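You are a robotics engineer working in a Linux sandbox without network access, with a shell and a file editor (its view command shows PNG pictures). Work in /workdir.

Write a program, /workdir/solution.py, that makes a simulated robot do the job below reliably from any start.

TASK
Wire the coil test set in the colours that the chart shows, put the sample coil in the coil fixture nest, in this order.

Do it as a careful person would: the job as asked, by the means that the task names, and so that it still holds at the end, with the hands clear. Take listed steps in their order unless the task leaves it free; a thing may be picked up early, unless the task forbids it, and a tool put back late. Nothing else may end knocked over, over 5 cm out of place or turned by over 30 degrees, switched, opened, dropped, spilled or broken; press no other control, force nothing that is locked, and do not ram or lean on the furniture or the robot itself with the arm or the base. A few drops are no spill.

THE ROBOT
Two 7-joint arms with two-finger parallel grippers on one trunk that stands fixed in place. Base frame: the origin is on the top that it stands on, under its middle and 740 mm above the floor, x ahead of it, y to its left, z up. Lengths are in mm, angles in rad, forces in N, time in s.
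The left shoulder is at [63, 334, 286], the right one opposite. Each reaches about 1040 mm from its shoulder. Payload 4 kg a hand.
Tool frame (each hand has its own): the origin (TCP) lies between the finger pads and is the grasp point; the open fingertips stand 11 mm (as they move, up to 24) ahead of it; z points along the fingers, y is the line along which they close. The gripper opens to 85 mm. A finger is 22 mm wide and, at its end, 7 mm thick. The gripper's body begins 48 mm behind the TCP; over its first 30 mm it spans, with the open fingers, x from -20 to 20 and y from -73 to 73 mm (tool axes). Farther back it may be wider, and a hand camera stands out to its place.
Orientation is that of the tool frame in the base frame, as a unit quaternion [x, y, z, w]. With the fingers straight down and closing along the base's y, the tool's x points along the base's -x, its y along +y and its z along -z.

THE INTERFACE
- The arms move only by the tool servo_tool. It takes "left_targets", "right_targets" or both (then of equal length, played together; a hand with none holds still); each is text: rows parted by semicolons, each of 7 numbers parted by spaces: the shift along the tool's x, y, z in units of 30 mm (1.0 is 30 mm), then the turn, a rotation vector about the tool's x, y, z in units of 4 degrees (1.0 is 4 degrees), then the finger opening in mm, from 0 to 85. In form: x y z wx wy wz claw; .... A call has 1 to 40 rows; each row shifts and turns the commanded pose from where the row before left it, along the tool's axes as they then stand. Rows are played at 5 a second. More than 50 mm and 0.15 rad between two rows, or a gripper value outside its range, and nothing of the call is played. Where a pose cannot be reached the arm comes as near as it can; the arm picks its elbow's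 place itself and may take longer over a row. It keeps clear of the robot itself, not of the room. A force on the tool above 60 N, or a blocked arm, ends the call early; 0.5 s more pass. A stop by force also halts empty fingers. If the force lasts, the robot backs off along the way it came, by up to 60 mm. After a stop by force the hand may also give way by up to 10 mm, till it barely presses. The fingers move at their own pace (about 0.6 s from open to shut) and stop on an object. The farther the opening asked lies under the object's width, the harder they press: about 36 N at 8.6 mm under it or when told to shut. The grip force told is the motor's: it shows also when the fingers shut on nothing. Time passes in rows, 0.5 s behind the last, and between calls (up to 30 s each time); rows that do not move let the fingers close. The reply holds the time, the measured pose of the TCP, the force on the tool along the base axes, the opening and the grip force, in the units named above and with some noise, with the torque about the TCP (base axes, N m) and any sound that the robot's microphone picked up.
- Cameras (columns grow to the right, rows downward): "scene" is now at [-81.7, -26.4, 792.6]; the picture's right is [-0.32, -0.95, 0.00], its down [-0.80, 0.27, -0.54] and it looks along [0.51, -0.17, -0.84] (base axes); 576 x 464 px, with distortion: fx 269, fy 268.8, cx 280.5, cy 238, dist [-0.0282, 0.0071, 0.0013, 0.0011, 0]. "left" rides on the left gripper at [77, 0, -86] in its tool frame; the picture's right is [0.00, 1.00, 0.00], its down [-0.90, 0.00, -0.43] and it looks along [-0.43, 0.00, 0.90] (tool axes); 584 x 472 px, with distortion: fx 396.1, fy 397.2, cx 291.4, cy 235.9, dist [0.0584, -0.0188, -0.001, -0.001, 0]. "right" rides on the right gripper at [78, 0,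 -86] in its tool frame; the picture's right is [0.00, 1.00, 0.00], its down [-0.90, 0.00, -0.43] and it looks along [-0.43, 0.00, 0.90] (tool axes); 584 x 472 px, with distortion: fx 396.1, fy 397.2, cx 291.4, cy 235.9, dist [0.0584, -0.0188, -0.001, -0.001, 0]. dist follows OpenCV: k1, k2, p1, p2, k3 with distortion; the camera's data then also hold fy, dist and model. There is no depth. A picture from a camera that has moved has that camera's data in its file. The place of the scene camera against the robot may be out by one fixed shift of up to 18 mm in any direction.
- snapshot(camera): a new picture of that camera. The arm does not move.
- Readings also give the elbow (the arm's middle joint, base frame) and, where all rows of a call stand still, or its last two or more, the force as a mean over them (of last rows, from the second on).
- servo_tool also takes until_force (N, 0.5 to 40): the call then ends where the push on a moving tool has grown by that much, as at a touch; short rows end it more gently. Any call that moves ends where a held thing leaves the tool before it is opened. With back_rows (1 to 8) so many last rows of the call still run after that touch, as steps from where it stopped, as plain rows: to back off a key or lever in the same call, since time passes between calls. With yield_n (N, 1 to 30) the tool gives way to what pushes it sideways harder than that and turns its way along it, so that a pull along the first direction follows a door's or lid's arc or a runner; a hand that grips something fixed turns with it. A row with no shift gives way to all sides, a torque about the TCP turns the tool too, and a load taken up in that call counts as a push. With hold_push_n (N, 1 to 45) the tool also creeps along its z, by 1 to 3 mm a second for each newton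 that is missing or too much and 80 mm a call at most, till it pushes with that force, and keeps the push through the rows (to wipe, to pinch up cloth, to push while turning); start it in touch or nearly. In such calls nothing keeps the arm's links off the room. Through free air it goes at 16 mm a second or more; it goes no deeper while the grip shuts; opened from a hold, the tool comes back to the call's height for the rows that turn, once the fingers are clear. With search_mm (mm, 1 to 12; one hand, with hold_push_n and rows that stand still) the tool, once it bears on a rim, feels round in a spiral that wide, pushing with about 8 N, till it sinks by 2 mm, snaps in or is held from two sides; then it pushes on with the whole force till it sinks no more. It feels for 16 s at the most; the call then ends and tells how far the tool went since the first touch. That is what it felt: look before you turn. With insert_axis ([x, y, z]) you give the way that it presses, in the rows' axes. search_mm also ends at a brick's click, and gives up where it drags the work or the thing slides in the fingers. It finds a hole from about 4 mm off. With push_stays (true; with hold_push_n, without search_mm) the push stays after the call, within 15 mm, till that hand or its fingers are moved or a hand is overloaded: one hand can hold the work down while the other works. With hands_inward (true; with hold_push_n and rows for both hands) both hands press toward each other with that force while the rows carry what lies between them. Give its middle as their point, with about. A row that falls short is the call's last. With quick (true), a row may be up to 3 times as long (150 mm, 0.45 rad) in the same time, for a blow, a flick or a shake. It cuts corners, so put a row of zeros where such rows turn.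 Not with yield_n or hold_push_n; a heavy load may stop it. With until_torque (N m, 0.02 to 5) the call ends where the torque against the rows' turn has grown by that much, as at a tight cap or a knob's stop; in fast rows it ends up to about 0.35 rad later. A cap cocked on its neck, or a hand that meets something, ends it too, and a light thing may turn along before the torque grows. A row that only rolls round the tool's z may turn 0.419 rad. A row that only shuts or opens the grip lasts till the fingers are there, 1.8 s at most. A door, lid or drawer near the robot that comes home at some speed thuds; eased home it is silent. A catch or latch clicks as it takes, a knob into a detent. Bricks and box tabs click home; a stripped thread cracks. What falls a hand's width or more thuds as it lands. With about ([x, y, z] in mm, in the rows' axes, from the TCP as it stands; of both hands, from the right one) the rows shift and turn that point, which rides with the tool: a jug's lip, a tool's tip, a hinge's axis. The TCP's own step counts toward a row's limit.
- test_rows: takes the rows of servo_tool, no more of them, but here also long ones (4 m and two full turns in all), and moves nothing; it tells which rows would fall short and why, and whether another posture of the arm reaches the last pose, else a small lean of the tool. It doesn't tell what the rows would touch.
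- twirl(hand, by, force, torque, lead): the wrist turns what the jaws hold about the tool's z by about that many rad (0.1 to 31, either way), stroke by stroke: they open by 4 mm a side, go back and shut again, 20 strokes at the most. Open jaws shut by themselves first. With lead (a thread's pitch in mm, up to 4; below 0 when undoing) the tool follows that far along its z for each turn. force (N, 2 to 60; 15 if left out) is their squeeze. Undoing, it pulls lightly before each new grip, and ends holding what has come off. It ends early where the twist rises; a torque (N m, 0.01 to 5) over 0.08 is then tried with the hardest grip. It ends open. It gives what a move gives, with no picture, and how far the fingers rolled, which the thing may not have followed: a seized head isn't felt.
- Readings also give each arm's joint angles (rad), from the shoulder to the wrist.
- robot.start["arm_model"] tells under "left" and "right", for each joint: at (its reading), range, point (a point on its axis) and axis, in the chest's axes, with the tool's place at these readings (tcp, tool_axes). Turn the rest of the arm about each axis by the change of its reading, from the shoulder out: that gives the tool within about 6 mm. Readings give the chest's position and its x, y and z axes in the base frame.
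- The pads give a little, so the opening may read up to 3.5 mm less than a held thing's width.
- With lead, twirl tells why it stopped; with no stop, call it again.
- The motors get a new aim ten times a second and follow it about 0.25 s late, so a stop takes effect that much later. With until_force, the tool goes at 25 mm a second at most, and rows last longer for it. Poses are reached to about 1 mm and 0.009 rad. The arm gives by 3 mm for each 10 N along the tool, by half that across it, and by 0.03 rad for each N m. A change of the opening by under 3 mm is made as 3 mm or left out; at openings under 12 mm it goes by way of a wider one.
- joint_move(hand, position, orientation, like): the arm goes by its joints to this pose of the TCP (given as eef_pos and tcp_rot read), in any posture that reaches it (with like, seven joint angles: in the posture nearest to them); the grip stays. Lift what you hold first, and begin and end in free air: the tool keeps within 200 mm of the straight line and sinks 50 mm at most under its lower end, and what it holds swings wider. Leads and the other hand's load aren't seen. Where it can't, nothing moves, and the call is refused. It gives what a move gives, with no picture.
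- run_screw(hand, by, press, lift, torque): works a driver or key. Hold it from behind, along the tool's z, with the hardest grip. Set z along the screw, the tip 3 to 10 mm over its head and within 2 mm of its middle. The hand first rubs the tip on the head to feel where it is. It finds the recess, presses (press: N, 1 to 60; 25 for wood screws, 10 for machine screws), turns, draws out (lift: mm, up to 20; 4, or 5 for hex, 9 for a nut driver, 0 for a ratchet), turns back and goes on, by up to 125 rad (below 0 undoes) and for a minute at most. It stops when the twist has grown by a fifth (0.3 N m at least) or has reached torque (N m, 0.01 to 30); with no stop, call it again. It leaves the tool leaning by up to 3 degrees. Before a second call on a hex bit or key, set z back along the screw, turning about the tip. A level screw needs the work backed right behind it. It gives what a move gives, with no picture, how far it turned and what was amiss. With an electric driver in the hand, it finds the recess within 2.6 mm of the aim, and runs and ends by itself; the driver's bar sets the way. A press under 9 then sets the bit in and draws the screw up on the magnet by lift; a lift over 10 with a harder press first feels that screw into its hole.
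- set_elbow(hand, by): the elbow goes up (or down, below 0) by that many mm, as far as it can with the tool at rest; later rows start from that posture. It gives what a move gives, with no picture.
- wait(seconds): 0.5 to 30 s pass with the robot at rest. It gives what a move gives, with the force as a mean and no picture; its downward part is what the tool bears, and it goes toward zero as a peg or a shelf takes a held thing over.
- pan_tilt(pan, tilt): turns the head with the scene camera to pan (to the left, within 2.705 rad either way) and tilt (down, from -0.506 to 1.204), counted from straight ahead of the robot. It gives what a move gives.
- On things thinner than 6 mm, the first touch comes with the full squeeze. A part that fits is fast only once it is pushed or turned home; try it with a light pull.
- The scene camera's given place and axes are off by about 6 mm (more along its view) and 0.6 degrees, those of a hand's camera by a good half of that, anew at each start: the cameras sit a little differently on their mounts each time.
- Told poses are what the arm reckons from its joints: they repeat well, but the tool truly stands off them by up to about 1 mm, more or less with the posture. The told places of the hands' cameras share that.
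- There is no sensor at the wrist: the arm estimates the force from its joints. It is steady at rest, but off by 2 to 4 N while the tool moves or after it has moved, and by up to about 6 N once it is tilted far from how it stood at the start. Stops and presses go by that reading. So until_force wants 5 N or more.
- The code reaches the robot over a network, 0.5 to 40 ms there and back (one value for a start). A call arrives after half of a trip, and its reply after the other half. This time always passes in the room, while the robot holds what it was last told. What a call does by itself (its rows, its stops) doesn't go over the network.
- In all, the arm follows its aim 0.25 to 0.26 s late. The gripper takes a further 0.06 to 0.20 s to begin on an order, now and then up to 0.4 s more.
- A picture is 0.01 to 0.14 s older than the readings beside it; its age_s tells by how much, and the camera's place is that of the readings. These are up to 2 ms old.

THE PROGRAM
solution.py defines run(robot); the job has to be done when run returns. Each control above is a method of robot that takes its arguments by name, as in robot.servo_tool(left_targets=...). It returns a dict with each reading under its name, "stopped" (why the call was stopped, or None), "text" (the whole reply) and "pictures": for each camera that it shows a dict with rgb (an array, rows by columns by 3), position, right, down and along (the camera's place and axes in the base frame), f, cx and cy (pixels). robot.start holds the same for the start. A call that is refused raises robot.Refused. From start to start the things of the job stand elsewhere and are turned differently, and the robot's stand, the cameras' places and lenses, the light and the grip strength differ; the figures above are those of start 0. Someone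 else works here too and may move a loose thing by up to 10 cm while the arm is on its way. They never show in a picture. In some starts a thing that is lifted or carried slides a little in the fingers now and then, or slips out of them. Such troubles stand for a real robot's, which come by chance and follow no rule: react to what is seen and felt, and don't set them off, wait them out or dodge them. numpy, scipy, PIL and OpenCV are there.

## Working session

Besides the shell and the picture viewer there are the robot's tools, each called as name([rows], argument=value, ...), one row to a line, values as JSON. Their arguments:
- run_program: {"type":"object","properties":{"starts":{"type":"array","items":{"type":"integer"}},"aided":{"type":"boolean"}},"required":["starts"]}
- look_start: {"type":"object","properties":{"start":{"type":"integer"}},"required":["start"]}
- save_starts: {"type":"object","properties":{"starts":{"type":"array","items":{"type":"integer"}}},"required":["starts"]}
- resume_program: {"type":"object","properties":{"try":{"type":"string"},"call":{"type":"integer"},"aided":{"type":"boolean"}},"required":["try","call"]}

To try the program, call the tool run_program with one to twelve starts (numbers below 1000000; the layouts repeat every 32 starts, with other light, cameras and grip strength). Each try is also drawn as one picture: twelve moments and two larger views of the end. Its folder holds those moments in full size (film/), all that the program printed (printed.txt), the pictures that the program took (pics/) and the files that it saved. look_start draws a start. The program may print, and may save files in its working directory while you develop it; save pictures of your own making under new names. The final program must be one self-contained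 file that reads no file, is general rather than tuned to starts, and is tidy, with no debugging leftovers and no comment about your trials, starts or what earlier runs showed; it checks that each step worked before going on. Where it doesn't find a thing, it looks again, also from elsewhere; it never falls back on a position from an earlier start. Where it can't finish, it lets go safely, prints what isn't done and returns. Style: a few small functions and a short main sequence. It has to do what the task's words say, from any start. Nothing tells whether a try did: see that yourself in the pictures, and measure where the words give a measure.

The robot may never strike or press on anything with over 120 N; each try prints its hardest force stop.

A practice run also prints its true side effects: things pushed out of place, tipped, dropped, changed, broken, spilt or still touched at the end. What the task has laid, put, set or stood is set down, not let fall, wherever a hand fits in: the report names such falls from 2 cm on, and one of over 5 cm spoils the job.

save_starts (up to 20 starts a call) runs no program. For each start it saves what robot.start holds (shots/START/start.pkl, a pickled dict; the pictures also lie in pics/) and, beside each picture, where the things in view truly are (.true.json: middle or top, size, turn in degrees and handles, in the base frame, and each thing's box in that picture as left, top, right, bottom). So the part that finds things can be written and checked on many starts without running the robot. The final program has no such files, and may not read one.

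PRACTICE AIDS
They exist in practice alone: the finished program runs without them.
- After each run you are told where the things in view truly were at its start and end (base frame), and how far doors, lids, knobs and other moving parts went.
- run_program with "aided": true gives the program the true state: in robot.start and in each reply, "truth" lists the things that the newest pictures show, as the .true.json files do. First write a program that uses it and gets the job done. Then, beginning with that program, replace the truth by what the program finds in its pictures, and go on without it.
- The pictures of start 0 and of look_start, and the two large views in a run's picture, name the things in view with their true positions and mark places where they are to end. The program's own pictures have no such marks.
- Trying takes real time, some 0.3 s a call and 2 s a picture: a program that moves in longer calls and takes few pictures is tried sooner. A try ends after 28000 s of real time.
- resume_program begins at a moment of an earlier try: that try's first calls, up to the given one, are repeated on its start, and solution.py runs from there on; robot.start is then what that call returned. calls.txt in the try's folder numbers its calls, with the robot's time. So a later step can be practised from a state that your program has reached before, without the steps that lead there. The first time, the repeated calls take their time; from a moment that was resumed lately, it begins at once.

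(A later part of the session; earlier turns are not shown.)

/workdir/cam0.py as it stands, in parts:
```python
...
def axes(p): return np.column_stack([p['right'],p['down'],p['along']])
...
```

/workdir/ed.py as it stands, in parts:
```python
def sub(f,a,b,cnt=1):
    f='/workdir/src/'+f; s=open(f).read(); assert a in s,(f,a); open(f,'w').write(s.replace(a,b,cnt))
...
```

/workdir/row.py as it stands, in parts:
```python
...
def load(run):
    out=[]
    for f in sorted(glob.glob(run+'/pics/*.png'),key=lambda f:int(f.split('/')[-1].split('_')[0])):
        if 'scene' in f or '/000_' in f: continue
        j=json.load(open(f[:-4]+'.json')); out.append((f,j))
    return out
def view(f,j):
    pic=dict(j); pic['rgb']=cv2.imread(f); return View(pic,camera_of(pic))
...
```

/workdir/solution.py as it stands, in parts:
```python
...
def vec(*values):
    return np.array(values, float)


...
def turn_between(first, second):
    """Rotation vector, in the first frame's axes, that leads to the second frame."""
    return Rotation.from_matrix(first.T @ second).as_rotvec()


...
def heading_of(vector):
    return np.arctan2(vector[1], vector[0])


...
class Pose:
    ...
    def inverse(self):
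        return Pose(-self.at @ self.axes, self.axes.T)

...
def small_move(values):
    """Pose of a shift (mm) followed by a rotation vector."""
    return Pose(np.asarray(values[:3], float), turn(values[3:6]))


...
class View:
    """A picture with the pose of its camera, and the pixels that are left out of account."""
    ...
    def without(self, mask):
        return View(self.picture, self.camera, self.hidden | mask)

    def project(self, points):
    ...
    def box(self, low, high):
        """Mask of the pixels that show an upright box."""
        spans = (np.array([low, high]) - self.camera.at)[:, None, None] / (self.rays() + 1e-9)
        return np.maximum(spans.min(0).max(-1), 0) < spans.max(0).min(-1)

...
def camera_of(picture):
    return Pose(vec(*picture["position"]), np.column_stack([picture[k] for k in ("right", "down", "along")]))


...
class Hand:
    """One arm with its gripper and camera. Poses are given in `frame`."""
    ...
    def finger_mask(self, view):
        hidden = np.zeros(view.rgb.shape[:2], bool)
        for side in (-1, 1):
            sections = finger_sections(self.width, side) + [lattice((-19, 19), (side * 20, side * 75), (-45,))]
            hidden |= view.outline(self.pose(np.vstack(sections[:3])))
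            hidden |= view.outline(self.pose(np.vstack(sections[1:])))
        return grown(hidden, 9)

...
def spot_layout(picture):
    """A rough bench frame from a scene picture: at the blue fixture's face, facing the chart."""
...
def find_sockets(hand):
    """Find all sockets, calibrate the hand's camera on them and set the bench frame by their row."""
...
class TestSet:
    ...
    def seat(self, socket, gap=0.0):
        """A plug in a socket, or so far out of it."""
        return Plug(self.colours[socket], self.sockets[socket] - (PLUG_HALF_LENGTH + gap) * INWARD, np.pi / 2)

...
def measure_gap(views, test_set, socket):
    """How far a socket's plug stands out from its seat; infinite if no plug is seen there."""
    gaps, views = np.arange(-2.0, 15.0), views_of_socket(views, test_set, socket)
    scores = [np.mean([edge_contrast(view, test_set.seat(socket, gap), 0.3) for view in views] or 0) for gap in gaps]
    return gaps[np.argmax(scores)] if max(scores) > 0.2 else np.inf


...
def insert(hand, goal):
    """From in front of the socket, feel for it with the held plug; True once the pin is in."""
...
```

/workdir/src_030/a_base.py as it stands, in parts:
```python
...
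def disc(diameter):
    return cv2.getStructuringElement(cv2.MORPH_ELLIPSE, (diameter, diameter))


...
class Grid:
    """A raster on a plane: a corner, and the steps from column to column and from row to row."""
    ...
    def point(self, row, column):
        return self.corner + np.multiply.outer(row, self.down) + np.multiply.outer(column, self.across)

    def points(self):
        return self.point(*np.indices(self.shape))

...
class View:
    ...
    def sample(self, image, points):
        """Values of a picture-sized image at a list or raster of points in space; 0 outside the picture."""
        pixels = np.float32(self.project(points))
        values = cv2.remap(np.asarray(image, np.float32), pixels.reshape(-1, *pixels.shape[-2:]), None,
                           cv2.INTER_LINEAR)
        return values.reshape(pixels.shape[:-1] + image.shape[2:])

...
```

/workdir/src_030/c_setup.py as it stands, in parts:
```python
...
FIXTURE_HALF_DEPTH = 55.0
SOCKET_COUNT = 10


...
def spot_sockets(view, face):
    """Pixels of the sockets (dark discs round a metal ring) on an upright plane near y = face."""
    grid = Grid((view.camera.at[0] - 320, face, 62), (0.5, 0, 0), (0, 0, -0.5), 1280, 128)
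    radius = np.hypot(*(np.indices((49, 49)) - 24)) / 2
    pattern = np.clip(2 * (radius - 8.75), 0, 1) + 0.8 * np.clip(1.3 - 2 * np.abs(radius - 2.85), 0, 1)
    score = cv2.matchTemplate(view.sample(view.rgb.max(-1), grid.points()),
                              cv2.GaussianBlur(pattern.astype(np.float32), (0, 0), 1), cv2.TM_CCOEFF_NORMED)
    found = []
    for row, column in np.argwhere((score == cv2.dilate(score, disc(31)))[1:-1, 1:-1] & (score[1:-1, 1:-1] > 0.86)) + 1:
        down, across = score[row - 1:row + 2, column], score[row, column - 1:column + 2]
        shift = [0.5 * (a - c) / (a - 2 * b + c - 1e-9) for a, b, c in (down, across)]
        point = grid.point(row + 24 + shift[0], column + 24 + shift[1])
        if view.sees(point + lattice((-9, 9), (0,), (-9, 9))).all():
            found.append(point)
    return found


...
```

```bash
cd /workdir && cat > rp.py <<'E'
import sys,pickle,glob,json
sys.path.insert(0,'.')
from solution import *
from row import load
np.set_printoptions(suppress=True,precision=1,linewidth=170)
class Fake:
    """replays the pictures of a run without a log"""
    def __init__(s,run):
        s.P=load(run); s.k=0; s.mount=small_move(np.zeros(6)); s.tints=[]; s.width=85.0
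        j=json.load(open(run+'/pics/000_scene.json')); j['rgb']=cv2.imread(run+'/pics/000_scene.png')[...,::-1].copy()
        s.frame=spot_layout(j); s.side='right' if 'right' in s.P[0][0] else 'left'
        s.seat=Pose(vec(78,0,-86),np.column_stack([(0,1,0),(-.902,0,-.431),(-.431,0,.902)]))
    def travel(s,pose): return True
    def shift_frame(s,c): s.frame=s.frame@c
    def at(s,k):
        f,j=s.P[k]; pic=dict(j); pic['rgb']=cv2.imread(f)[...,::-1].copy()
        told=s.frame.inverse()@camera_of(pic); s.pose=told@s.seat.inverse(); cam=told@s.mount
        fingers=Hand.finger_mask(s,View(pic,cam)); s.tints.append(np.median(pic['rgb'][~fingers],axis=0))
        return View(dict(pic,rgb=np.float32(100*(pic['rgb']/np.median(s.tints,axis=0)))),cam,fingers)
    def look(s): s.k+=1; return s.at(s.k-1)
import solution
solution.socket_viewpoints=lambda hand: range(13)
def setup(run):
    h=Fake(run); sockets=find_sockets(h)
    ts=TestSet(sockets,['black','red','red','yellow','black','yellow','green','blue','green','blue'],None,[])
    return h,ts
def rows(h):
    P=h.P
    return [k for k in range(len(P)-5) if all(215<P[k+i][1]['position'][2]<300 for i in range(6)) and np.ptp([P[k+i][1]['position'][0] for i in range(6)])>590 and np.ptp([P[k+i][1]['position'][1] for i in range(6)])<25]
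if __name__=='__main__':
  for run in sorted(glob.glob('runs/030_start*')):
    h,ts=setup(run); ks=rows(h)
    print(run[14:],h.k,h.frame.at,np.degrees(heading_of(h.frame.axes[:,0])).round(2),ts.sockets[0],h.mount.at,np.degrees(turn_between(np.eye(3),h.mount.axes)), h.frame(ts.sockets[[0,9]]).ravel())
    for k in ks[:2]:
        vs=[h.at(k+i) for i in range(6)]; vs=[v.without(v.box(*ts.cases)) for v in vs]
        print('    ',k,[float(measure_gap(vs,ts,s)) for s in range(10)])
E
timeout 550 python3 rp.py
```

```text
1000 9 [ 516.  -100.4    0. ] -0.03 [-360.8    0.    30.8] [ 1.2 -0.2  0.5] [-0.3 -0.2 -0.4] [ 155.2 -100.2   30.8  744.9 -100.5   30.8]
     72 [0.0, 0.0, 0.0, 1.0, 0.0, 0.0, -1.0, 0.0, 1.0, 0.0]
1001 9 [518.  -99.3   0. ] 0.02 [-363.1    0.    31.5] [ 0.8 -0.8  4.5] [-0.  -0.  -0.4] [154.9 -99.5  31.5 744.6 -99.2  31.5]
     110 [0.0, 0.0, 0.0, 0.0, 0.0, 0.0, -1.0, 0.0, 0.0, 0.0]
1002 9 [516.  -99.8   0. ] 0.01 [-360.7    0.    30.6] [-0.7  0.8  4.8] [0.1 0.1 0.1] [155.3 -99.8  30.6 745.3 -99.8  30.6]
     77 [0.0, 0.0, 0.0, 0.0, 0.0, 0.0, 0.0, 0.0, 0.0, 0.0]
1003 9 [ 526. -100.    0.] 0.04 [-371.1    0.    30.5] [-2.7  3.1 -5.4] [-0.1 -0.1  0.2] [ 154.9 -100.3   30.5  744.8  -99.9   30.5]
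     95 [0.0, 0.0, 0.0, 0.0, 0.0, 0.0, 0.0, 0.0, 0.0, 0.0]
1004 11 [ 520.  -100.6    0. ] 0.12 [-365.     0.    32.9] [-0.2  2.1  2.7] [0.4 0.3 0.1] [ 155.  -101.3   32.9  743.  -100.1   32.9]
     83 [inf, inf, inf, inf, inf, -1.0, -1.0, 3.0, 3.0, 3.0]
     108 [inf, inf, inf, inf, inf, -1.0, 3.0, 5.0, 2.0, 3.0]
1005 9 [ 534. -100.    0.] 0.02 [-378.4    0.    29.9] [-2.9  1.   3.5] [-0.   0.1  0.1] [ 155.6 -100.1   29.9  745.5  -99.9   29.9]
     64 [0.0, 0.0, 0.0, 0.0, 0.0, 0.0, 0.0, 1.0, 0.0, 0.0]
1006 9 [ 502.  -100.2    0. ] -0.02 [-347.2    0.    30.4] [-0.9  1.2 -2.8] [-0.5 -0.3 -0.3] [ 154.8 -100.1   30.4  745.1 -100.2   30.4]
     69 [0.0, 0.0, 0.0, 1.0, 0.0, 1.0, 0.0, 0.0, 0.0, 0.0]
1007 9 [ 538.  -100.3    0. ] -0.03 [-383.6    0.    30.2] [0.1 0.9 3.3] [-0.3  0.3  0.2] [ 154.4 -100.1   30.2  744.9 -100.4   30.2]
     90 [0.0, 0.0, 1.0, 0.0, 0.0, 1.0, 0.0, 0.0, -1.0, 0.0]
1008 9 [512.  -99.5   0. ] 0.05 [-356.5    0.    30.8] [0.8 6.1 3.9] [-0.2  0.  -0.6] [155.5 -99.9  30.8 745.5 -99.3  30.8]
     93 [-1.0, 0.0, 0.0, 0.0, 0.0, 0.0, 0.0, 0.0, 0.0, 0.0]
1009 9 [ 517.8 -100.     0. ] -0.01 [-363.2    0.    30.9] [-3.1  0.7 -3.6] [ 0.1 -0.3  0.1] [ 154.6  -99.9   30.9  744.4 -100.    30.9]
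     71 [0.0, 0.0, 0.0, 0.0, 0.0, 0.0, 0.0, 0.0, -1.0, 0.0]
1010 9 [510.6 -99.9   0. ] -0.03 [-355.    0.   31.] [-1.4 -0.1  0.9] [ 0.2 -0.2  0.4] [ 155.7  -99.7   31.   745.2 -100.    31. ]
     101 [0.0, 0.0, 1.0, 1.0, 0.0, 1.0, 0.0, 0.0, -1.0, 0.0]
1011 9 [ 530.  -100.3    0. ] -0.08 [-375.2    0.    30.5] [ 2.  -0.8  2.4] [-0.1  0.1  0.2] [ 154.8  -99.8   30.5  744.7 -100.6   30.5]
     78 [0.0, 0.0, 0.0, 0.0, 0.0, 0.0, -1.0, 0.0, -1.0, 0.0]
```

```bash
cd /workdir && cat > rp2.py <<'E'
from rp import *
import solution
orig=solution.fit_sockets
def spy(hand,sightings,places):
    out=orig(hand,sightings,places); global LAST; LAST=(sightings,out); return out
solution.fit_sockets=spy
for n in sys.argv[1:]:
    h,ts=setup('runs/030_start'+n); sightings,(row,sockets,miss)=LAST
    print(n,'miss',round(miss,2),len(sightings),len(sockets),sockets[:,0])
    last=None; line=''
    for cam,pic,i,px in sightings:
        r=View(pic,cam@h.mount).project(row(sockets[i]))-px
        if pic is not last: print(line); line='  %s:'%np.round(cam.at); last=pic
        line+=' %d(%.1f,%.1f)'%(sockets[i,0],*r)
    print(line)
h=Fake('runs/030_start1004')
ims=[np.uint8(np.clip(1.3*h.at(k).rgb,0,255))[...,::-1] for k in (0,1,4,5,7,8)]
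cv2.imwrite('v/a.png',np.vstack([np.hstack(ims[:3]),np.hstack(ims[3:])]))
E
python3 rp2.py 1004 1005
```

```text
1004 miss 0.04 18 10 [  77.   -60.6  -14.8   31.1 -206.  -156.2 -365.  -315.3  173.1  223. ]

  [   0. -180.  117.]: 77(-0.0,0.1) -60(0.0,-0.1) -14(0.0,-0.1) 31(-0.0,0.1)
  [-180. -320.  234.]: 77(-0.0,-0.0) -60(0.0,0.1) -14(-0.0,0.0) 31(0.1,0.0) -205(-0.0,-0.0) -156(-0.0,-0.1) -364(-0.0,-0.1) -315(-0.0,-0.0)
  [ 152. -321.  236.]: -14(-0.0,0.1) 31(0.0,0.0) 77(0.0,-0.0) 173(-0.0,-0.1) 223(-0.0,-0.1) -60(-0.0,0.1)
1005 miss 0.11 37 10 [ 211.5   19.6   65.5  161.6 -168.4  -72.4  -26.4 -218.4 -378.4 -328.3]

  [  -0. -262.  230.]: 211(-0.2,-0.2) 19(0.0,-0.1) 65(0.1,-0.1) 161(-0.1,-0.2) -168(0.0,-0.2) -72(0.1,-0.1) -26(0.0,-0.2)
  [  -2. -181.  116.]: 19(0.3,0.2) 65(0.5,0.2) -72(0.2,0.2) -26(0.2,0.2)
  [-208. -264.  225.]: -218(0.0,0.3) -168(0.0,0.3) -72(-0.1,0.3) -378(-0.1,0.4) -328(-0.1,0.3)
  [ 186. -264.  226.]: 65(0.1,0.1) 161(0.3,-0.0) 211(0.5,0.0)
  [ -4. -70. 209.]: -72(-0.5,-0.1) -26(-0.5,-0.0) 19(-0.5,0.1) 65(-0.4,0.2)
  [ 105. -110.  193.]: -26(0.1,0.1) 19(-0.0,-0.0) 65(0.0,-0.1) -72(0.1,0.2)
  [-110. -106.  193.]: -72(0.1,-0.1) -26(0.1,-0.1) 19(0.1,-0.1) 65(0.2,-0.1)
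  [-287. -166.  203.]: -378(0.1,-0.4) -328(0.1,-0.3) -218(-0.0,-0.3)
  [ 197. -152.  192.]: 65(-0.4,-0.1) 161(-0.1,-0.1) 211(-0.1,-0.1)
```

View /workdir/v/a.png

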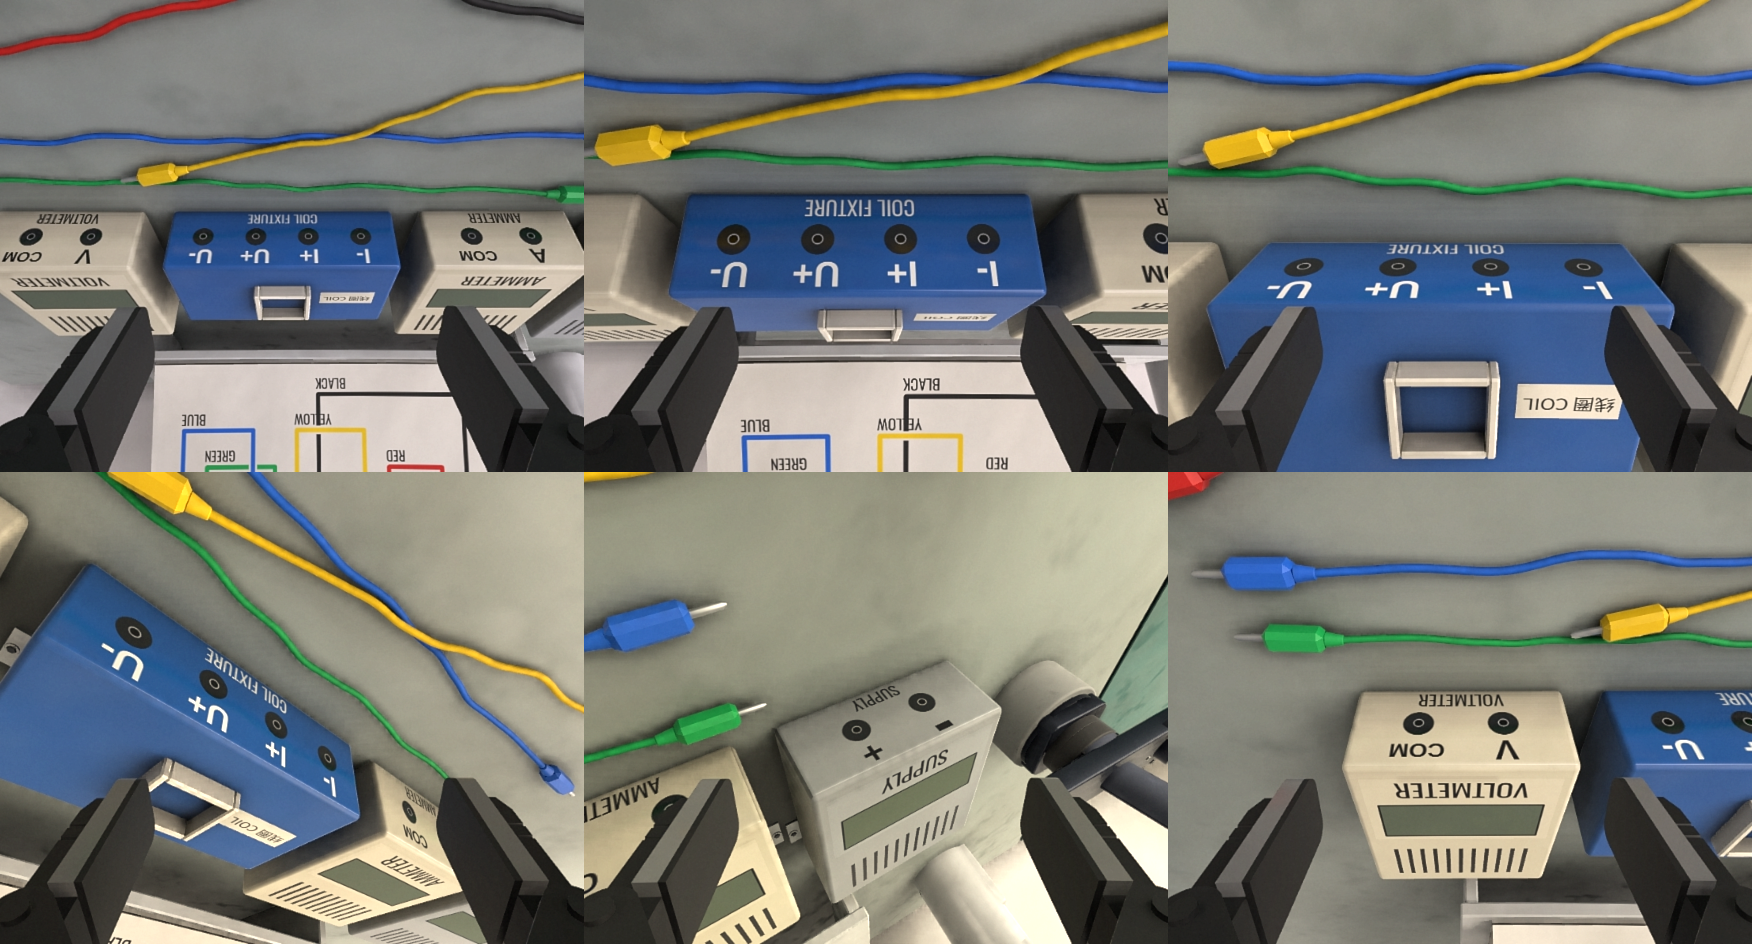

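```bash
cd /workdir && cat > rp3.py <<'E'
from rp import *
def scores(view,face,top=62,rows=128):
    grid = Grid((view.camera.at[0] - 320, face, top), (0.5, 0, 0), (0, 0, -0.5), 1280, rows)
    radius = np.hypot(*(np.indices((49, 49)) - 24)) / 2
    pattern = np.clip(2 * (radius - 8.75), 0, 1) + 0.8 * np.clip(1.3 - 2 * np.abs(radius - 2.85), 0, 1)
    im=view.sample(view.rgb.max(-1), grid.points())
    score = cv2.matchTemplate(im,cv2.GaussianBlur(pattern.astype(np.float32), (0, 0), 1), cv2.TM_CCOEFF_NORMED)
    return ' '.join('%d,%d:%.2f'%(*grid.point(r+24,c+24)[[0,2]],score[r,c]) for r,c in np.argwhere((score==cv2.dilate(score,disc(31)))&(score>0.65)))
if __name__=='__main__':
  for run in sorted(glob.glob('runs/030_start*')): print(run[14:],Fake(run).frame.at,end='; ')
  h=Fake('runs/030_start1004'); print()
  for k in range(11):
    v=h.at(k); print(k,scores(v,0,100,260)); print('      ',scores(v,-100.6-h.frame.at[1],100,260))
E
python3 rp3.py
```

```text
1000 [ 516. -107.    0.]; 1001 [518. -97.   0.]; 1002 [516. -91.   0.]; 1003 [ 526. -109.    0.]; 1004 [ 520. -127.    0.]; 1005 [534. -93.   0.]; 1006 [502. -91.   0.]; 1007 [538. -97.   0.]; 1008 [ 512. -105.    0.]; 1009 [ 517.8 -103.     0. ]; 1010 [510.6 -83.    0. ]; 1011 [530. -85.   0.]; 
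0 160,52:0.93 206,52:0.94 30,51:0.94 72,51:0.94 -141,51:0.92 -54,51:0.93 -12,51:0.94 -186,50:0.92
       176,34:0.99 226,34:0.99 33,33:0.98 79,33:0.98 -155,33:0.99 -59,33:0.98 -13,33:0.97 -205,32:0.98
1 69,43:0.88 -52,43:0.87 -12,43:0.88 28,43:0.88
       -60,32:0.97 -14,32:0.97 32,32:0.97 79,32:0.97
2 -159,51:0.92 -71,51:0.94 -304,50:0.92 -204,50:0.92 -350,50:0.92
       -57,34:0.98 -204,33:0.99 -154,33:0.99 -364,33:0.98 -314,33:0.98
3 371,66:0.71 180,51:0.92 226,51:0.92 92,51:0.93 50,50:0.94 404,35:0.68
       384,48:0.73 174,33:0.99 224,33:0.99 77,33:0.98 31,32:0.98
4 -10,77:0.68 -45,77:0.67 22,77:0.68 56,77:0.67
       -61,33:0.97 -15,33:0.97 31,33:0.97 77,33:0.97
5 -103,64:0.73 -26,64:0.78 10,64:0.78 46,64:0.76 84,64:0.75 150,-2:0.73 151,-2:0.73 145,-12:0.73 145,-12:0.73 154,-12:0.73 145,-17:0.73
       -155,33:0.98 -59,33:0.97 -13,33:0.98 32,33:0.97 78,33:0.98
6 -70,64:0.77 -33,64:0.79 4,63:0.79 41,63:0.79
       -61,33:0.97 -14,33:0.97 31,33:0.97 78,32:0.97 175,32:0.69
7 -162,70:1.00 -162,70:1.00 -162,67:1.00 -162,58:1.00 -162,55:1.00 -347,54:0.84 -304,54:0.83 -163,34:1.00 -164,-2:1.00
       -204,34:0.70 -364,33:0.98 -314,33:0.97 -153,5:1.00 -153,0:1.00 -151,-16:1.00
8 220,57:0.82 177,57:0.82 95,56:0.84
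       224,33:0.99 173,33:0.99 76,32:0.97
9 18,49:0.95 61,49:0.95 -66,49:0.95 -24,49:0.95 -202,48:0.94 -155,48:0.93 -349,48:0.94 -303,48:0.94
       81,34:0.97 -11,34:0.97 35,34:0.97 -153,33:0.98 -57,33:0.97 -314,33:0.98 -204,33:0.98 -364,32:0.98
10 220,49:0.94 173,49:0.95 42,48:0.95 84,48:0.95 -43,48:0.95 0,48:0.95
       175,34:0.99 225,34:0.99 79,33:0.98 -13,33:0.97 32,33:0.98 -59,32:0.97
```

```bash
cd /workdir && python3 - <<'E'
from ed import *
sub('c_setup.py','SOCKET_COUNT = 10\n','SOCKET_COUNT, SOCKET_HEIGHT = 10, 30.0\n')
sub('c_setup.py','''    """Pixels of the sockets (dark discs round a metal ring) on an upright plane near y = face."""
    grid = Grid((view.camera.at[0] - 320, face, 62), (0.5, 0, 0), (0, 0, -0.5), 1280, 128)
''','''    """The places of the sockets (dark discs round a metal ring) that a picture shows near the plane y = face."""
    grid = Grid((view.camera.at[0] - 320, face, SOCKET_HEIGHT + 50), (0.5, 0, 0), (0, 0, -0.5), 1280, 200)
''')
sub('c_setup.py','''            found.append(point)
''','''            ray = point - view.camera.at
            found.append(point + ray * (SOCKET_HEIGHT - point[2]) / ray[2])
''')
E
./build.sh dev/log.py dev/run.py; python3 undef.py; nproc; cat > rp4.py <<'E'
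from rp import *
import solution
from multiprocessing import Pool
cv2.setNumThreads(1)
orig=solution.fit_sockets
def spy(hand,sightings,places):
    out=orig(hand,sightings,places); global LAST; LAST=(sightings,out); return out
solution.fit_sockets=spy
def one(a):
    run,dy=a
    try:
        h=Fake(run); h.frame=h.frame+dy*h.frame.axes[:,1]; y0=h.frame.at[1]; s=find_sockets(h)
    except Exception as e: return run,dy,'FAIL %r'%e
    b=h.frame(s); y=np.abs(b[:,1]); ey=y-np.round(y/50)*50; x=np.sort(b[:,0]); ref=vec(155,205,315,365,461,507,553,599,695,745)
    if b[0,0]>b[-1,0]: x=np.sort(1000-b[:,0])
    ex=x-ref; ex-=np.round(ex.mean()/50)*50
    return run,dy,(h.k,len(LAST[0]),len(LAST[1][1]),abs(y0-h.frame.at[1]),np.abs(ex).max(),np.abs(ey).max(),abs(s[0,2]-30.5))
if __name__=='__main__':
    runs=sorted(glob.glob('runs/030_start*')+glob.glob('runs/029_start*')+glob.glob('runs/024_start*')+glob.glob('runs/022_start*'))
    jobs=[(r,0) for r in runs]+[(r,d) for r in runs[-24:] for d in (-22,22)]
    res=Pool(4).map(one,jobs)
    for r in res:
        if isinstance(r[2],str) or r[2][0]>9 or r[2][2]!=10 or max(r[2][4:])>1.1 or r[2][1]<33: print(r[0][5:],r[1],r[2] if isinstance(r[2],str) else np.array(r[2]))
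    A=np.array([r[2] for r in res if not isinstance(r[2],str)]); print(len(res),len(A),A.min(0),A.mean(0),A.max(0))
E
OMP_NUM_THREADS=1 OPENBLAS_NUM_THREADS=1 timeout 560 python3 rp4.py
```

```text
unused []
2
022_start106 0 [ 9.  38.  10.   3.9  0.5  1.2  0.1]
022_start111 0 [ 9.  37.  10.   4.   0.3  1.1  0.3]
022_start119 0 [ 9.  39.  10.   9.4  1.6  0.5  0.3]
022_start124 0 [ 9.  39.  10.  11.5  2.   1.2  0.7]
022_start126 0 [ 9.  36.  10.   1.4  1.6  2.   0.9]
024_start128 0 [ 9.  37.  10.   4.7  0.4  0.5  1.7]
024_start129 0 [ 9.  36.  10.   0.5  1.3  1.   0.2]
024_start130 0 [ 9.  37.  10.   6.5  0.6  0.9  1.7]
024_start131 0 [ 9.  38.  10.   0.5  1.1  0.9  0.8]
024_start137 0 [ 9.  38.  10.  12.1  0.3  1.2  0.5]
024_start140 0 [ 9.  37.  10.   6.7  1.4  0.6  0.8]
029_start557 0 [ 9.  37.  10.  14.1  0.6  1.3  0.5]
029_start569 0 [ 9.  37.  10.  10.7  2.4  0.8  1.3]
030_start1004 0 [ 9.  39.  10.  26.6  1.2  0.6  2.3]
029_start544 22 [11.  33.  10.  27.   0.5  0.2  0.5]
029_start557 -22 [11.  35.  10.  36.1  0.5  1.3  0.6]
029_start557 22 [ 9.  37.  10.   7.9  0.5  1.3  0.6]
029_start569 -22 [ 9.  37.  10.  11.3  2.4  0.8  1.3]
029_start569 22 [ 9.  37.  10.  32.7  2.4  0.8  1.4]
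030_start1004 -22 FAIL Unfinished("the sockets weren't all found")
030_start1004 22 [ 9.  39.  10.   4.6  1.3  0.5  2.3]
030_start1006 22 [11.  31.  10.  31.1  0.3  0.2  0.1]
030_start1011 22 [11.  33.  10.  37.3  0.3  0.6  0. ]
96 95 [ 9.  31.  10.   0.5  0.2  0.1  0. ] [ 9.1 37.3 10.  14.7  0.7  0.5  0.5] [11.  39.  10.  38.9  2.4  2.   2.3]
```

```bash
cd /workdir; ls; cat src/c_setup.py; cat rp.py
```

```text
__pycache__
build.sh
cal0.pkl
cal0.py
cam0.py
cu.py
dev
dv.py
e1.py
e2.py
e3.py
e4.py
e5.py
e6.py
e7.py
e8.py
e9.py
ed.py
ev.py
feat.py
final.py
final_030.py
fitev.py
fitset.pkl
fitset.py
hq.py
hq2.py
ins.py
kin0.py
lib0.py
mkresume.py
mont.py
pics
rc.py
row.py
rp.py
rp2.py
rp3.py
rp4.py
runs
said.py
sd.sh
seq.py
shots
smoke.py
solution.py
src
src_018
src_022
src_024
src_025
src_030
sstat.py
start0
t.py
t10.py
t2.py
t3.py
t4.py
t5.py
t6.py
t7.py
t8.py
t9.py
top.py
tp.py
tugs.py
ub.py
ub2.py
ub3.py
undef.py
v


# ---------------------------------------------------------------- the test set

FIXTURE_HALF_DEPTH = 55.0
SOCKET_COUNT, SOCKET_HEIGHT = 10, 30.0


def spot_layout(picture):
    """A rough bench frame from a scene picture: at the blue fixture's face, facing the chart."""
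    view = View(picture, camera_of(picture))
    points = Grid.flat((0, -640), (1100, 640), CASE_TOP, 4).points()
    flat = view.sample(view.rgb, points)
    red, green, blue = np.moveaxis(flat / np.median(flat[np.abs(points[..., 1]) < 300], axis=0), -1, 0)
    top = largest_blob(opened((blue > 1.5 * red + 0.05) & (blue > 1.15 * green), 3))
    if top.sum() < 450:
        return None
    middle = np.mean(np.percentile(points[top], (3, 97), axis=0), axis=0)
    printed = np.abs(np.gradient(np.log(green + 0.1), axis=1)) > 0.08  # the chart has many edges across the row
    beside = [np.all(np.abs(points - middle - (50, side * 250, 0)) < (220, 130, 1), -1) for side in (1, -1)]
    left, right = (printed[area].mean() for area in beside)
    if max(left, right) < 1.5 * min(left, right):
        return None
    axes = turn(UP * (0.0 if left > right else np.pi))
    return Pose(middle * (1, 1, 0) - FIXTURE_HALF_DEPTH * axes[:, 1], axes)


def find_layout(robot):
    frame = spot_layout(robot.start["pictures"]["scene"])
    for pan in (0.0, -0.4, 0.4):
        if frame is None:
            robot.pan_tilt(pan=pan, tilt=1.0)
            frame = spot_layout(robot.snapshot(camera="scene")["pictures"]["scene"])
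    if frame is None:
        raise Unfinished("the test set wasn't found")
    return frame


def park(hand):
    """Lift the spare hand over the chart to its own side, out of the other's way."""
    hand.move(hand.aim.at_height(440.0))
    place = hand.frame.inverse()(hand.foot + (260, 0, 440))
    if not hand.travel(min((Pose(place, attitude(heading, 0.2)) for heading in np.radians(range(0, 360, 45))),
                           key=lambda pose: hand.plan(pose)[0])):
        raise Unfinished("the spare hand is in the way")


def spot_sockets(view, face):
    """The places of the sockets (dark discs round a metal ring) that a picture shows near the plane y = face."""
    grid = Grid((view.camera.at[0] - 320, face, SOCKET_HEIGHT + 50), (0.5, 0, 0), (0, 0, -0.5), 1280, 200)
    radius = np.hypot(*(np.indices((49, 49)) - 24)) / 2
    pattern = np.clip(2 * (radius - 8.75), 0, 1) + 0.8 * np.clip(1.3 - 2 * np.abs(radius - 2.85), 0, 1)
    score = cv2.matchTemplate(view.sample(view.rgb.max(-1), grid.points()),
                              cv2.GaussianBlur(pattern.astype(np.float32), (0, 0), 1), cv2.TM_CCOEFF_NORMED)
    found = []
    for row, column in np.argwhere((score == cv2.dilate(score, disc(31)))[1:-1, 1:-1] & (score[1:-1, 1:-1] > 0.86)) + 1:
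        down, across = score[row - 1:row + 2, column], score[row, column - 1:column + 2]
        shift = [0.5 * (a - c) / (a - 2 * b + c - 1e-9) for a, b, c in (down, across)]
        point = grid.point(row + 24 + shift[0], column + 24 + shift[1])
        if view.sees(point + lattice((-9, 9), (0,), (-9, 9))).all():
            ray = point - view.camera.at
            found.append(point + ray * (SOCKET_HEIGHT - point[2]) / ray[2])
    return found


def fit_sockets(hand, sightings, places):
    """Fit the row of sockets and the camera's seat to the sightings (told camera, picture, socket, pixel).

    Returns the row's frame, the sockets in that frame and the typical miss in pixels.
    """
    def unpack(values):
        row = Pose(vec(0, values[6], 0), turn(UP * values[7]))
        return row, np.column_stack([values[9:], np.zeros(len(places)), np.full(len(places), values[8])])

    def misses(values):
        row, sockets = unpack(values)
        seen = [View(picture, camera @ small_move(values)).project(row(sockets[index])) - pixel
                for camera, picture, index, pixel in sightings]
        return np.concatenate([*seen, values[:3] / 30, values[3:6] / 0.03, values[6:8] / (100, 0.2)])

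    start = np.r_[np.zeros(6), np.mean(places, 0)[1], 0.0, np.mean(places, 0)[2], np.array(places)[:, 0]]
    fit = least_squares(misses, start, loss="soft_l1", f_scale=0.5, x_scale="jac")
    hand.mount = small_move(fit.x)
    return (*unpack(fit.x), np.median(np.abs(fit.fun)))


def socket_viewpoints(hand):
    """Poses that show the instruments' faces: first from the front, then from all angles."""
    shots = [(0, 0, 30, 330), (0, 0, 42, 200), (-260, 0, 30, 330), (240, 0, 30, 330), (0, 0, 0, 190),
             (0, 45, 20, 220), (0, -45, 20, 220), (-330, 0, 20, 240), (200, 0, 20, 220),
             (-180, 0, 35, 380), (150, 0, 35, 380), (-380, 20, 25, 300), (330, -20, 25, 300)]
    for x, yaw, lean, distance in shots:
        poses = [hand.facing(vec(x, 0, 30), attitude(np.radians(90 + yaw), np.radians(lean), np.radians(roll)),
                             distance, dip=-0.05) for roll in (0, 15, -15, 30, -30)]
        costs = [hand.plan(pose)[0] + 0.3 * k for k, pose in enumerate(poses)]
        if min(costs) < np.inf:
            yield poses[np.argmin(costs)]


def find_sockets(hand):
    """Find all sockets, calibrate the hand's camera on them and set the bench frame by their row."""
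    places, sightings = [], []
    for count, pose in enumerate(socket_viewpoints(hand), 1):
        if not hand.travel(pose):
            continue
        view = hand.look()
        for point in spot_sockets(view, np.mean(places, 0)[1] if places else 0.0):
            gaps = [abs(point[0] - place[0]) for place in places]
            if not gaps or min(gaps) > 24:
                places.append(point)
            index = np.argmin([abs(point[0] - place[0]) for place in places])
            sightings.append((view.camera @ hand.mount.inverse(), view.picture, index, view.project(point)))
        if count < 2 or len(places) < 3:
            continue
        row, sockets, miss = fit_sockets(hand, sightings, places)
        places = list(row(sockets))
        sure = sockets[np.bincount([sighting[2] for sighting in sightings]) > (count < 11)]
        if count >= 9 and len(sure) == SOCKET_COUNT and miss < 0.6:
            hand.shift_frame(row)
            return sure[np.argsort(sure[:, 0])]
    raise Unfinished("the sockets weren't all found")
import sys,pickle,glob,json
sys.path.insert(0,'.')
from solution import *
from row import load
np.set_printoptions(suppress=True,precision=1,linewidth=170)
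class Fake:
    """replays the pictures of a run without a log"""
    def __init__(s,run):
        s.P=load(run); s.k=0; s.mount=small_move(np.zeros(6)); s.tints=[]; s.width=85.0
        j=json.load(open(run+'/pics/000_scene.json')); j['rgb']=cv2.imread(run+'/pics/000_scene.png')[...,::-1].copy()
        s.frame=spot_layout(j); s.side='right' if 'right' in s.P[0][0] else 'left'
        s.seat=Pose(vec(78,0,-86),np.column_stack([(0,1,0),(-.902,0,-.431),(-.431,0,.902)]))
    def travel(s,pose): return True
    def shift_frame(s,c): s.frame=s.frame@c
    def at(s,k):
        f,j=s.P[k]; pic=dict(j); pic['rgb']=cv2.imread(f)[...,::-1].copy()
        told=s.frame.inverse()@camera_of(pic); s.pose=told@s.seat.inverse(); cam=told@s.mount
        fingers=Hand.finger_mask(s,View(pic,cam)); s.tints.append(np.median(pic['rgb'][~fingers],axis=0))
        return View(dict(pic,rgb=np.float32(100*(pic['rgb']/np.median(s.tints,axis=0)))),cam,fingers)
    def look(s): s.k+=1; return s.at(s.k-1)
import solution
solution.socket_viewpoints=lambda hand: range(13)
def setup(run):
    h=Fake(run); sockets=find_sockets(h)
    ts=TestSet(sockets,['black','red','red','yellow','black','yellow','green','blue','green','blue'],None,[])
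    return h,ts
def rows(h):
    P=h.P
    return [k for k in range(len(P)-5) if all(215<P[k+i][1]['position'][2]<300 for i in range(6)) and np.ptp([P[k+i][1]['position'][0] for i in range(6)])>590 and np.ptp([P[k+i][1]['position'][1] for i in range(6)])<25]
if __name__=='__main__':
  for run in sorted(glob.glob('runs/030_start*')):
    h,ts=setup(run); ks=rows(h)
    print(run[14:],h.k,h.frame.at,np.degrees(heading_of(h.frame.axes[:,0])).round(2),ts.sockets[0],h.mount.at,np.degrees(turn_between(np.eye(3),h.mount.axes)), h.frame(ts.sockets[[0,9]]).ravel())
    for k in ks[:2]:
        vs=[h.at(k+i) for i in range(6)]; vs=[v.without(v.box(*ts.cases)) for v in vs]
        print('    ',k,[float(measure_gap(vs,ts,s)) for s in range(10)])
```

```bash
cd /workdir; timeout 560 python3 rp.py 2>&1 | tail -50; diff -r src src_030
```

```text
1000 9 [ 516.  -100.4    0. ] -0.03 [-360.8    0.    30.8] [ 1.2 -0.2  0.5] [-0.3 -0.2 -0.4] [ 155.2 -100.2   30.8  744.9 -100.5   30.8]
     72 [0.0, 0.0, 0.0, 1.0, 0.0, 0.0, -1.0, 0.0, 1.0, 0.0]
1001 9 [518.  -99.3   0. ] 0.02 [-363.1    0.    31.5] [ 0.8 -0.8  4.5] [-0.  -0.  -0.4] [154.9 -99.5  31.5 744.6 -99.2  31.5]
     110 [0.0, 0.0, 0.0, 0.0, 0.0, 0.0, -1.0, 0.0, 0.0, 0.0]
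1002 9 [516.  -99.8   0. ] 0.01 [-360.7    0.    30.6] [-0.7  0.8  4.8] [0.1 0.1 0.1] [155.3 -99.8  30.6 745.4 -99.8  30.6]
     77 [0.0, 0.0, 0.0, 0.0, 0.0, 0.0, 0.0, 0.0, 0.0, 0.0]
1003 9 [ 526. -100.    0.] 0.04 [-371.1    0.    30.5] [-2.7  3.  -5.4] [-0.1 -0.1  0.2] [ 154.9 -100.3   30.5  744.8  -99.9   30.5]
     95 [0.0, 0.0, 0.0, 0.0, 0.0, 0.0, 0.0, 0.0, 0.0, 0.0]
1004 9 [ 520.  -100.4    0. ] -0.05 [-364.8    0.    32.8] [-1.5  1.1  2.5] [0.2 0.4 0.2] [ 155.2 -100.    32.8  743.8 -100.6   32.8]
     83 [10.0, inf, 4.0, inf, 0.0, -1.0, -1.0, -1.0, 0.0, 0.0]
     108 [10.0, inf, 5.0, inf, inf, -1.0, -1.0, -1.0, 1.0, 0.0]
1005 9 [ 534. -100.    0.] 0.02 [-378.4    0.    29.9] [-2.9  1.   3.5] [-0.   0.1  0.1] [ 155.6 -100.1   29.9  745.5  -99.9   29.9]
     64 [0.0, 0.0, 0.0, 0.0, 0.0, 0.0, 0.0, 1.0, 0.0, 0.0]
1006 9 [ 502.  -100.2    0. ] -0.02 [-347.2    0.    30.4] [-0.9  1.2 -2.8] [-0.5 -0.3 -0.3] [ 154.8 -100.1   30.4  745.  -100.2   30.4]
     69 [0.0, 0.0, 0.0, 1.0, 0.0, 1.0, 0.0, 0.0, 0.0, 0.0]
1007 9 [ 538.  -100.3    0. ] -0.03 [-383.6    0.    30.2] [0.1 0.9 3.3] [-0.3  0.3  0.2] [ 154.4 -100.1   30.2  744.9 -100.4   30.2]
     90 [0.0, 0.0, 1.0, 1.0, 0.0, 1.0, 0.0, 0.0, -1.0, 0.0]
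1008 9 [512.  -99.5   0. ] 0.05 [-356.5    0.    30.7] [0.8 6.1 3.9] [-0.2  0.  -0.6] [155.5 -99.9  30.7 745.5 -99.3  30.7]
     93 [-1.0, 0.0, 0.0, 0.0, 0.0, 0.0, 0.0, 0.0, 0.0, 0.0]
1009 9 [ 517.8 -100.     0. ] -0.01 [-363.2    0.    30.9] [-3.1  0.7 -3.6] [ 0.  -0.3  0.1] [ 154.6  -99.9   30.9  744.4 -100.    30.9]
     71 [0.0, 0.0, 0.0, 0.0, 0.0, 0.0, 0.0, 0.0, -1.0, 0.0]
1010 9 [510.6 -99.9   0. ] -0.03 [-355.    0.   31.] [-1.4 -0.1  0.9] [ 0.2 -0.2  0.4] [ 155.7  -99.7   31.   745.2 -100.    31. ]
     101 [0.0, 0.0, 1.0, 1.0, 0.0, 1.0, 0.0, 0.0, -1.0, 0.0]
1011 9 [ 530.  -100.3    0. ] -0.08 [-375.2    0.    30.5] [ 2.  -0.8  2.4] [-0.1  0.1  0.2] [ 154.8  -99.8   30.5  744.7 -100.6   30.5]
     78 [0.0, 0.0, 0.0, 0.0, 0.0, 0.0, -1.0, 0.0, -1.0, 0.0]
diff -r src/c_setup.py src_030/c_setup.py
6c6
< SOCKET_COUNT, SOCKET_HEIGHT = 10, 30.0
---
> SOCKET_COUNT = 10
49,50c49,50
<     """The places of the sockets (dark discs round a metal ring) that a picture shows near the plane y = face."""
<     grid = Grid((view.camera.at[0] - 320, face, SOCKET_HEIGHT + 50), (0.5, 0, 0), (0, 0, -0.5), 1280, 200)
---
>     """Pixels of the sockets (dark discs round a metal ring) on an upright plane near y = face."""
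>     grid = Grid((view.camera.at[0] - 320, face, 62), (0.5, 0, 0), (0, 0, -0.5), 1280, 128)
61,62c61
<             ray = point - view.camera.at
<             found.append(point + ray * (SOCKET_HEIGHT - point[2]) / ray[2])
---
>             found.append(point)
```

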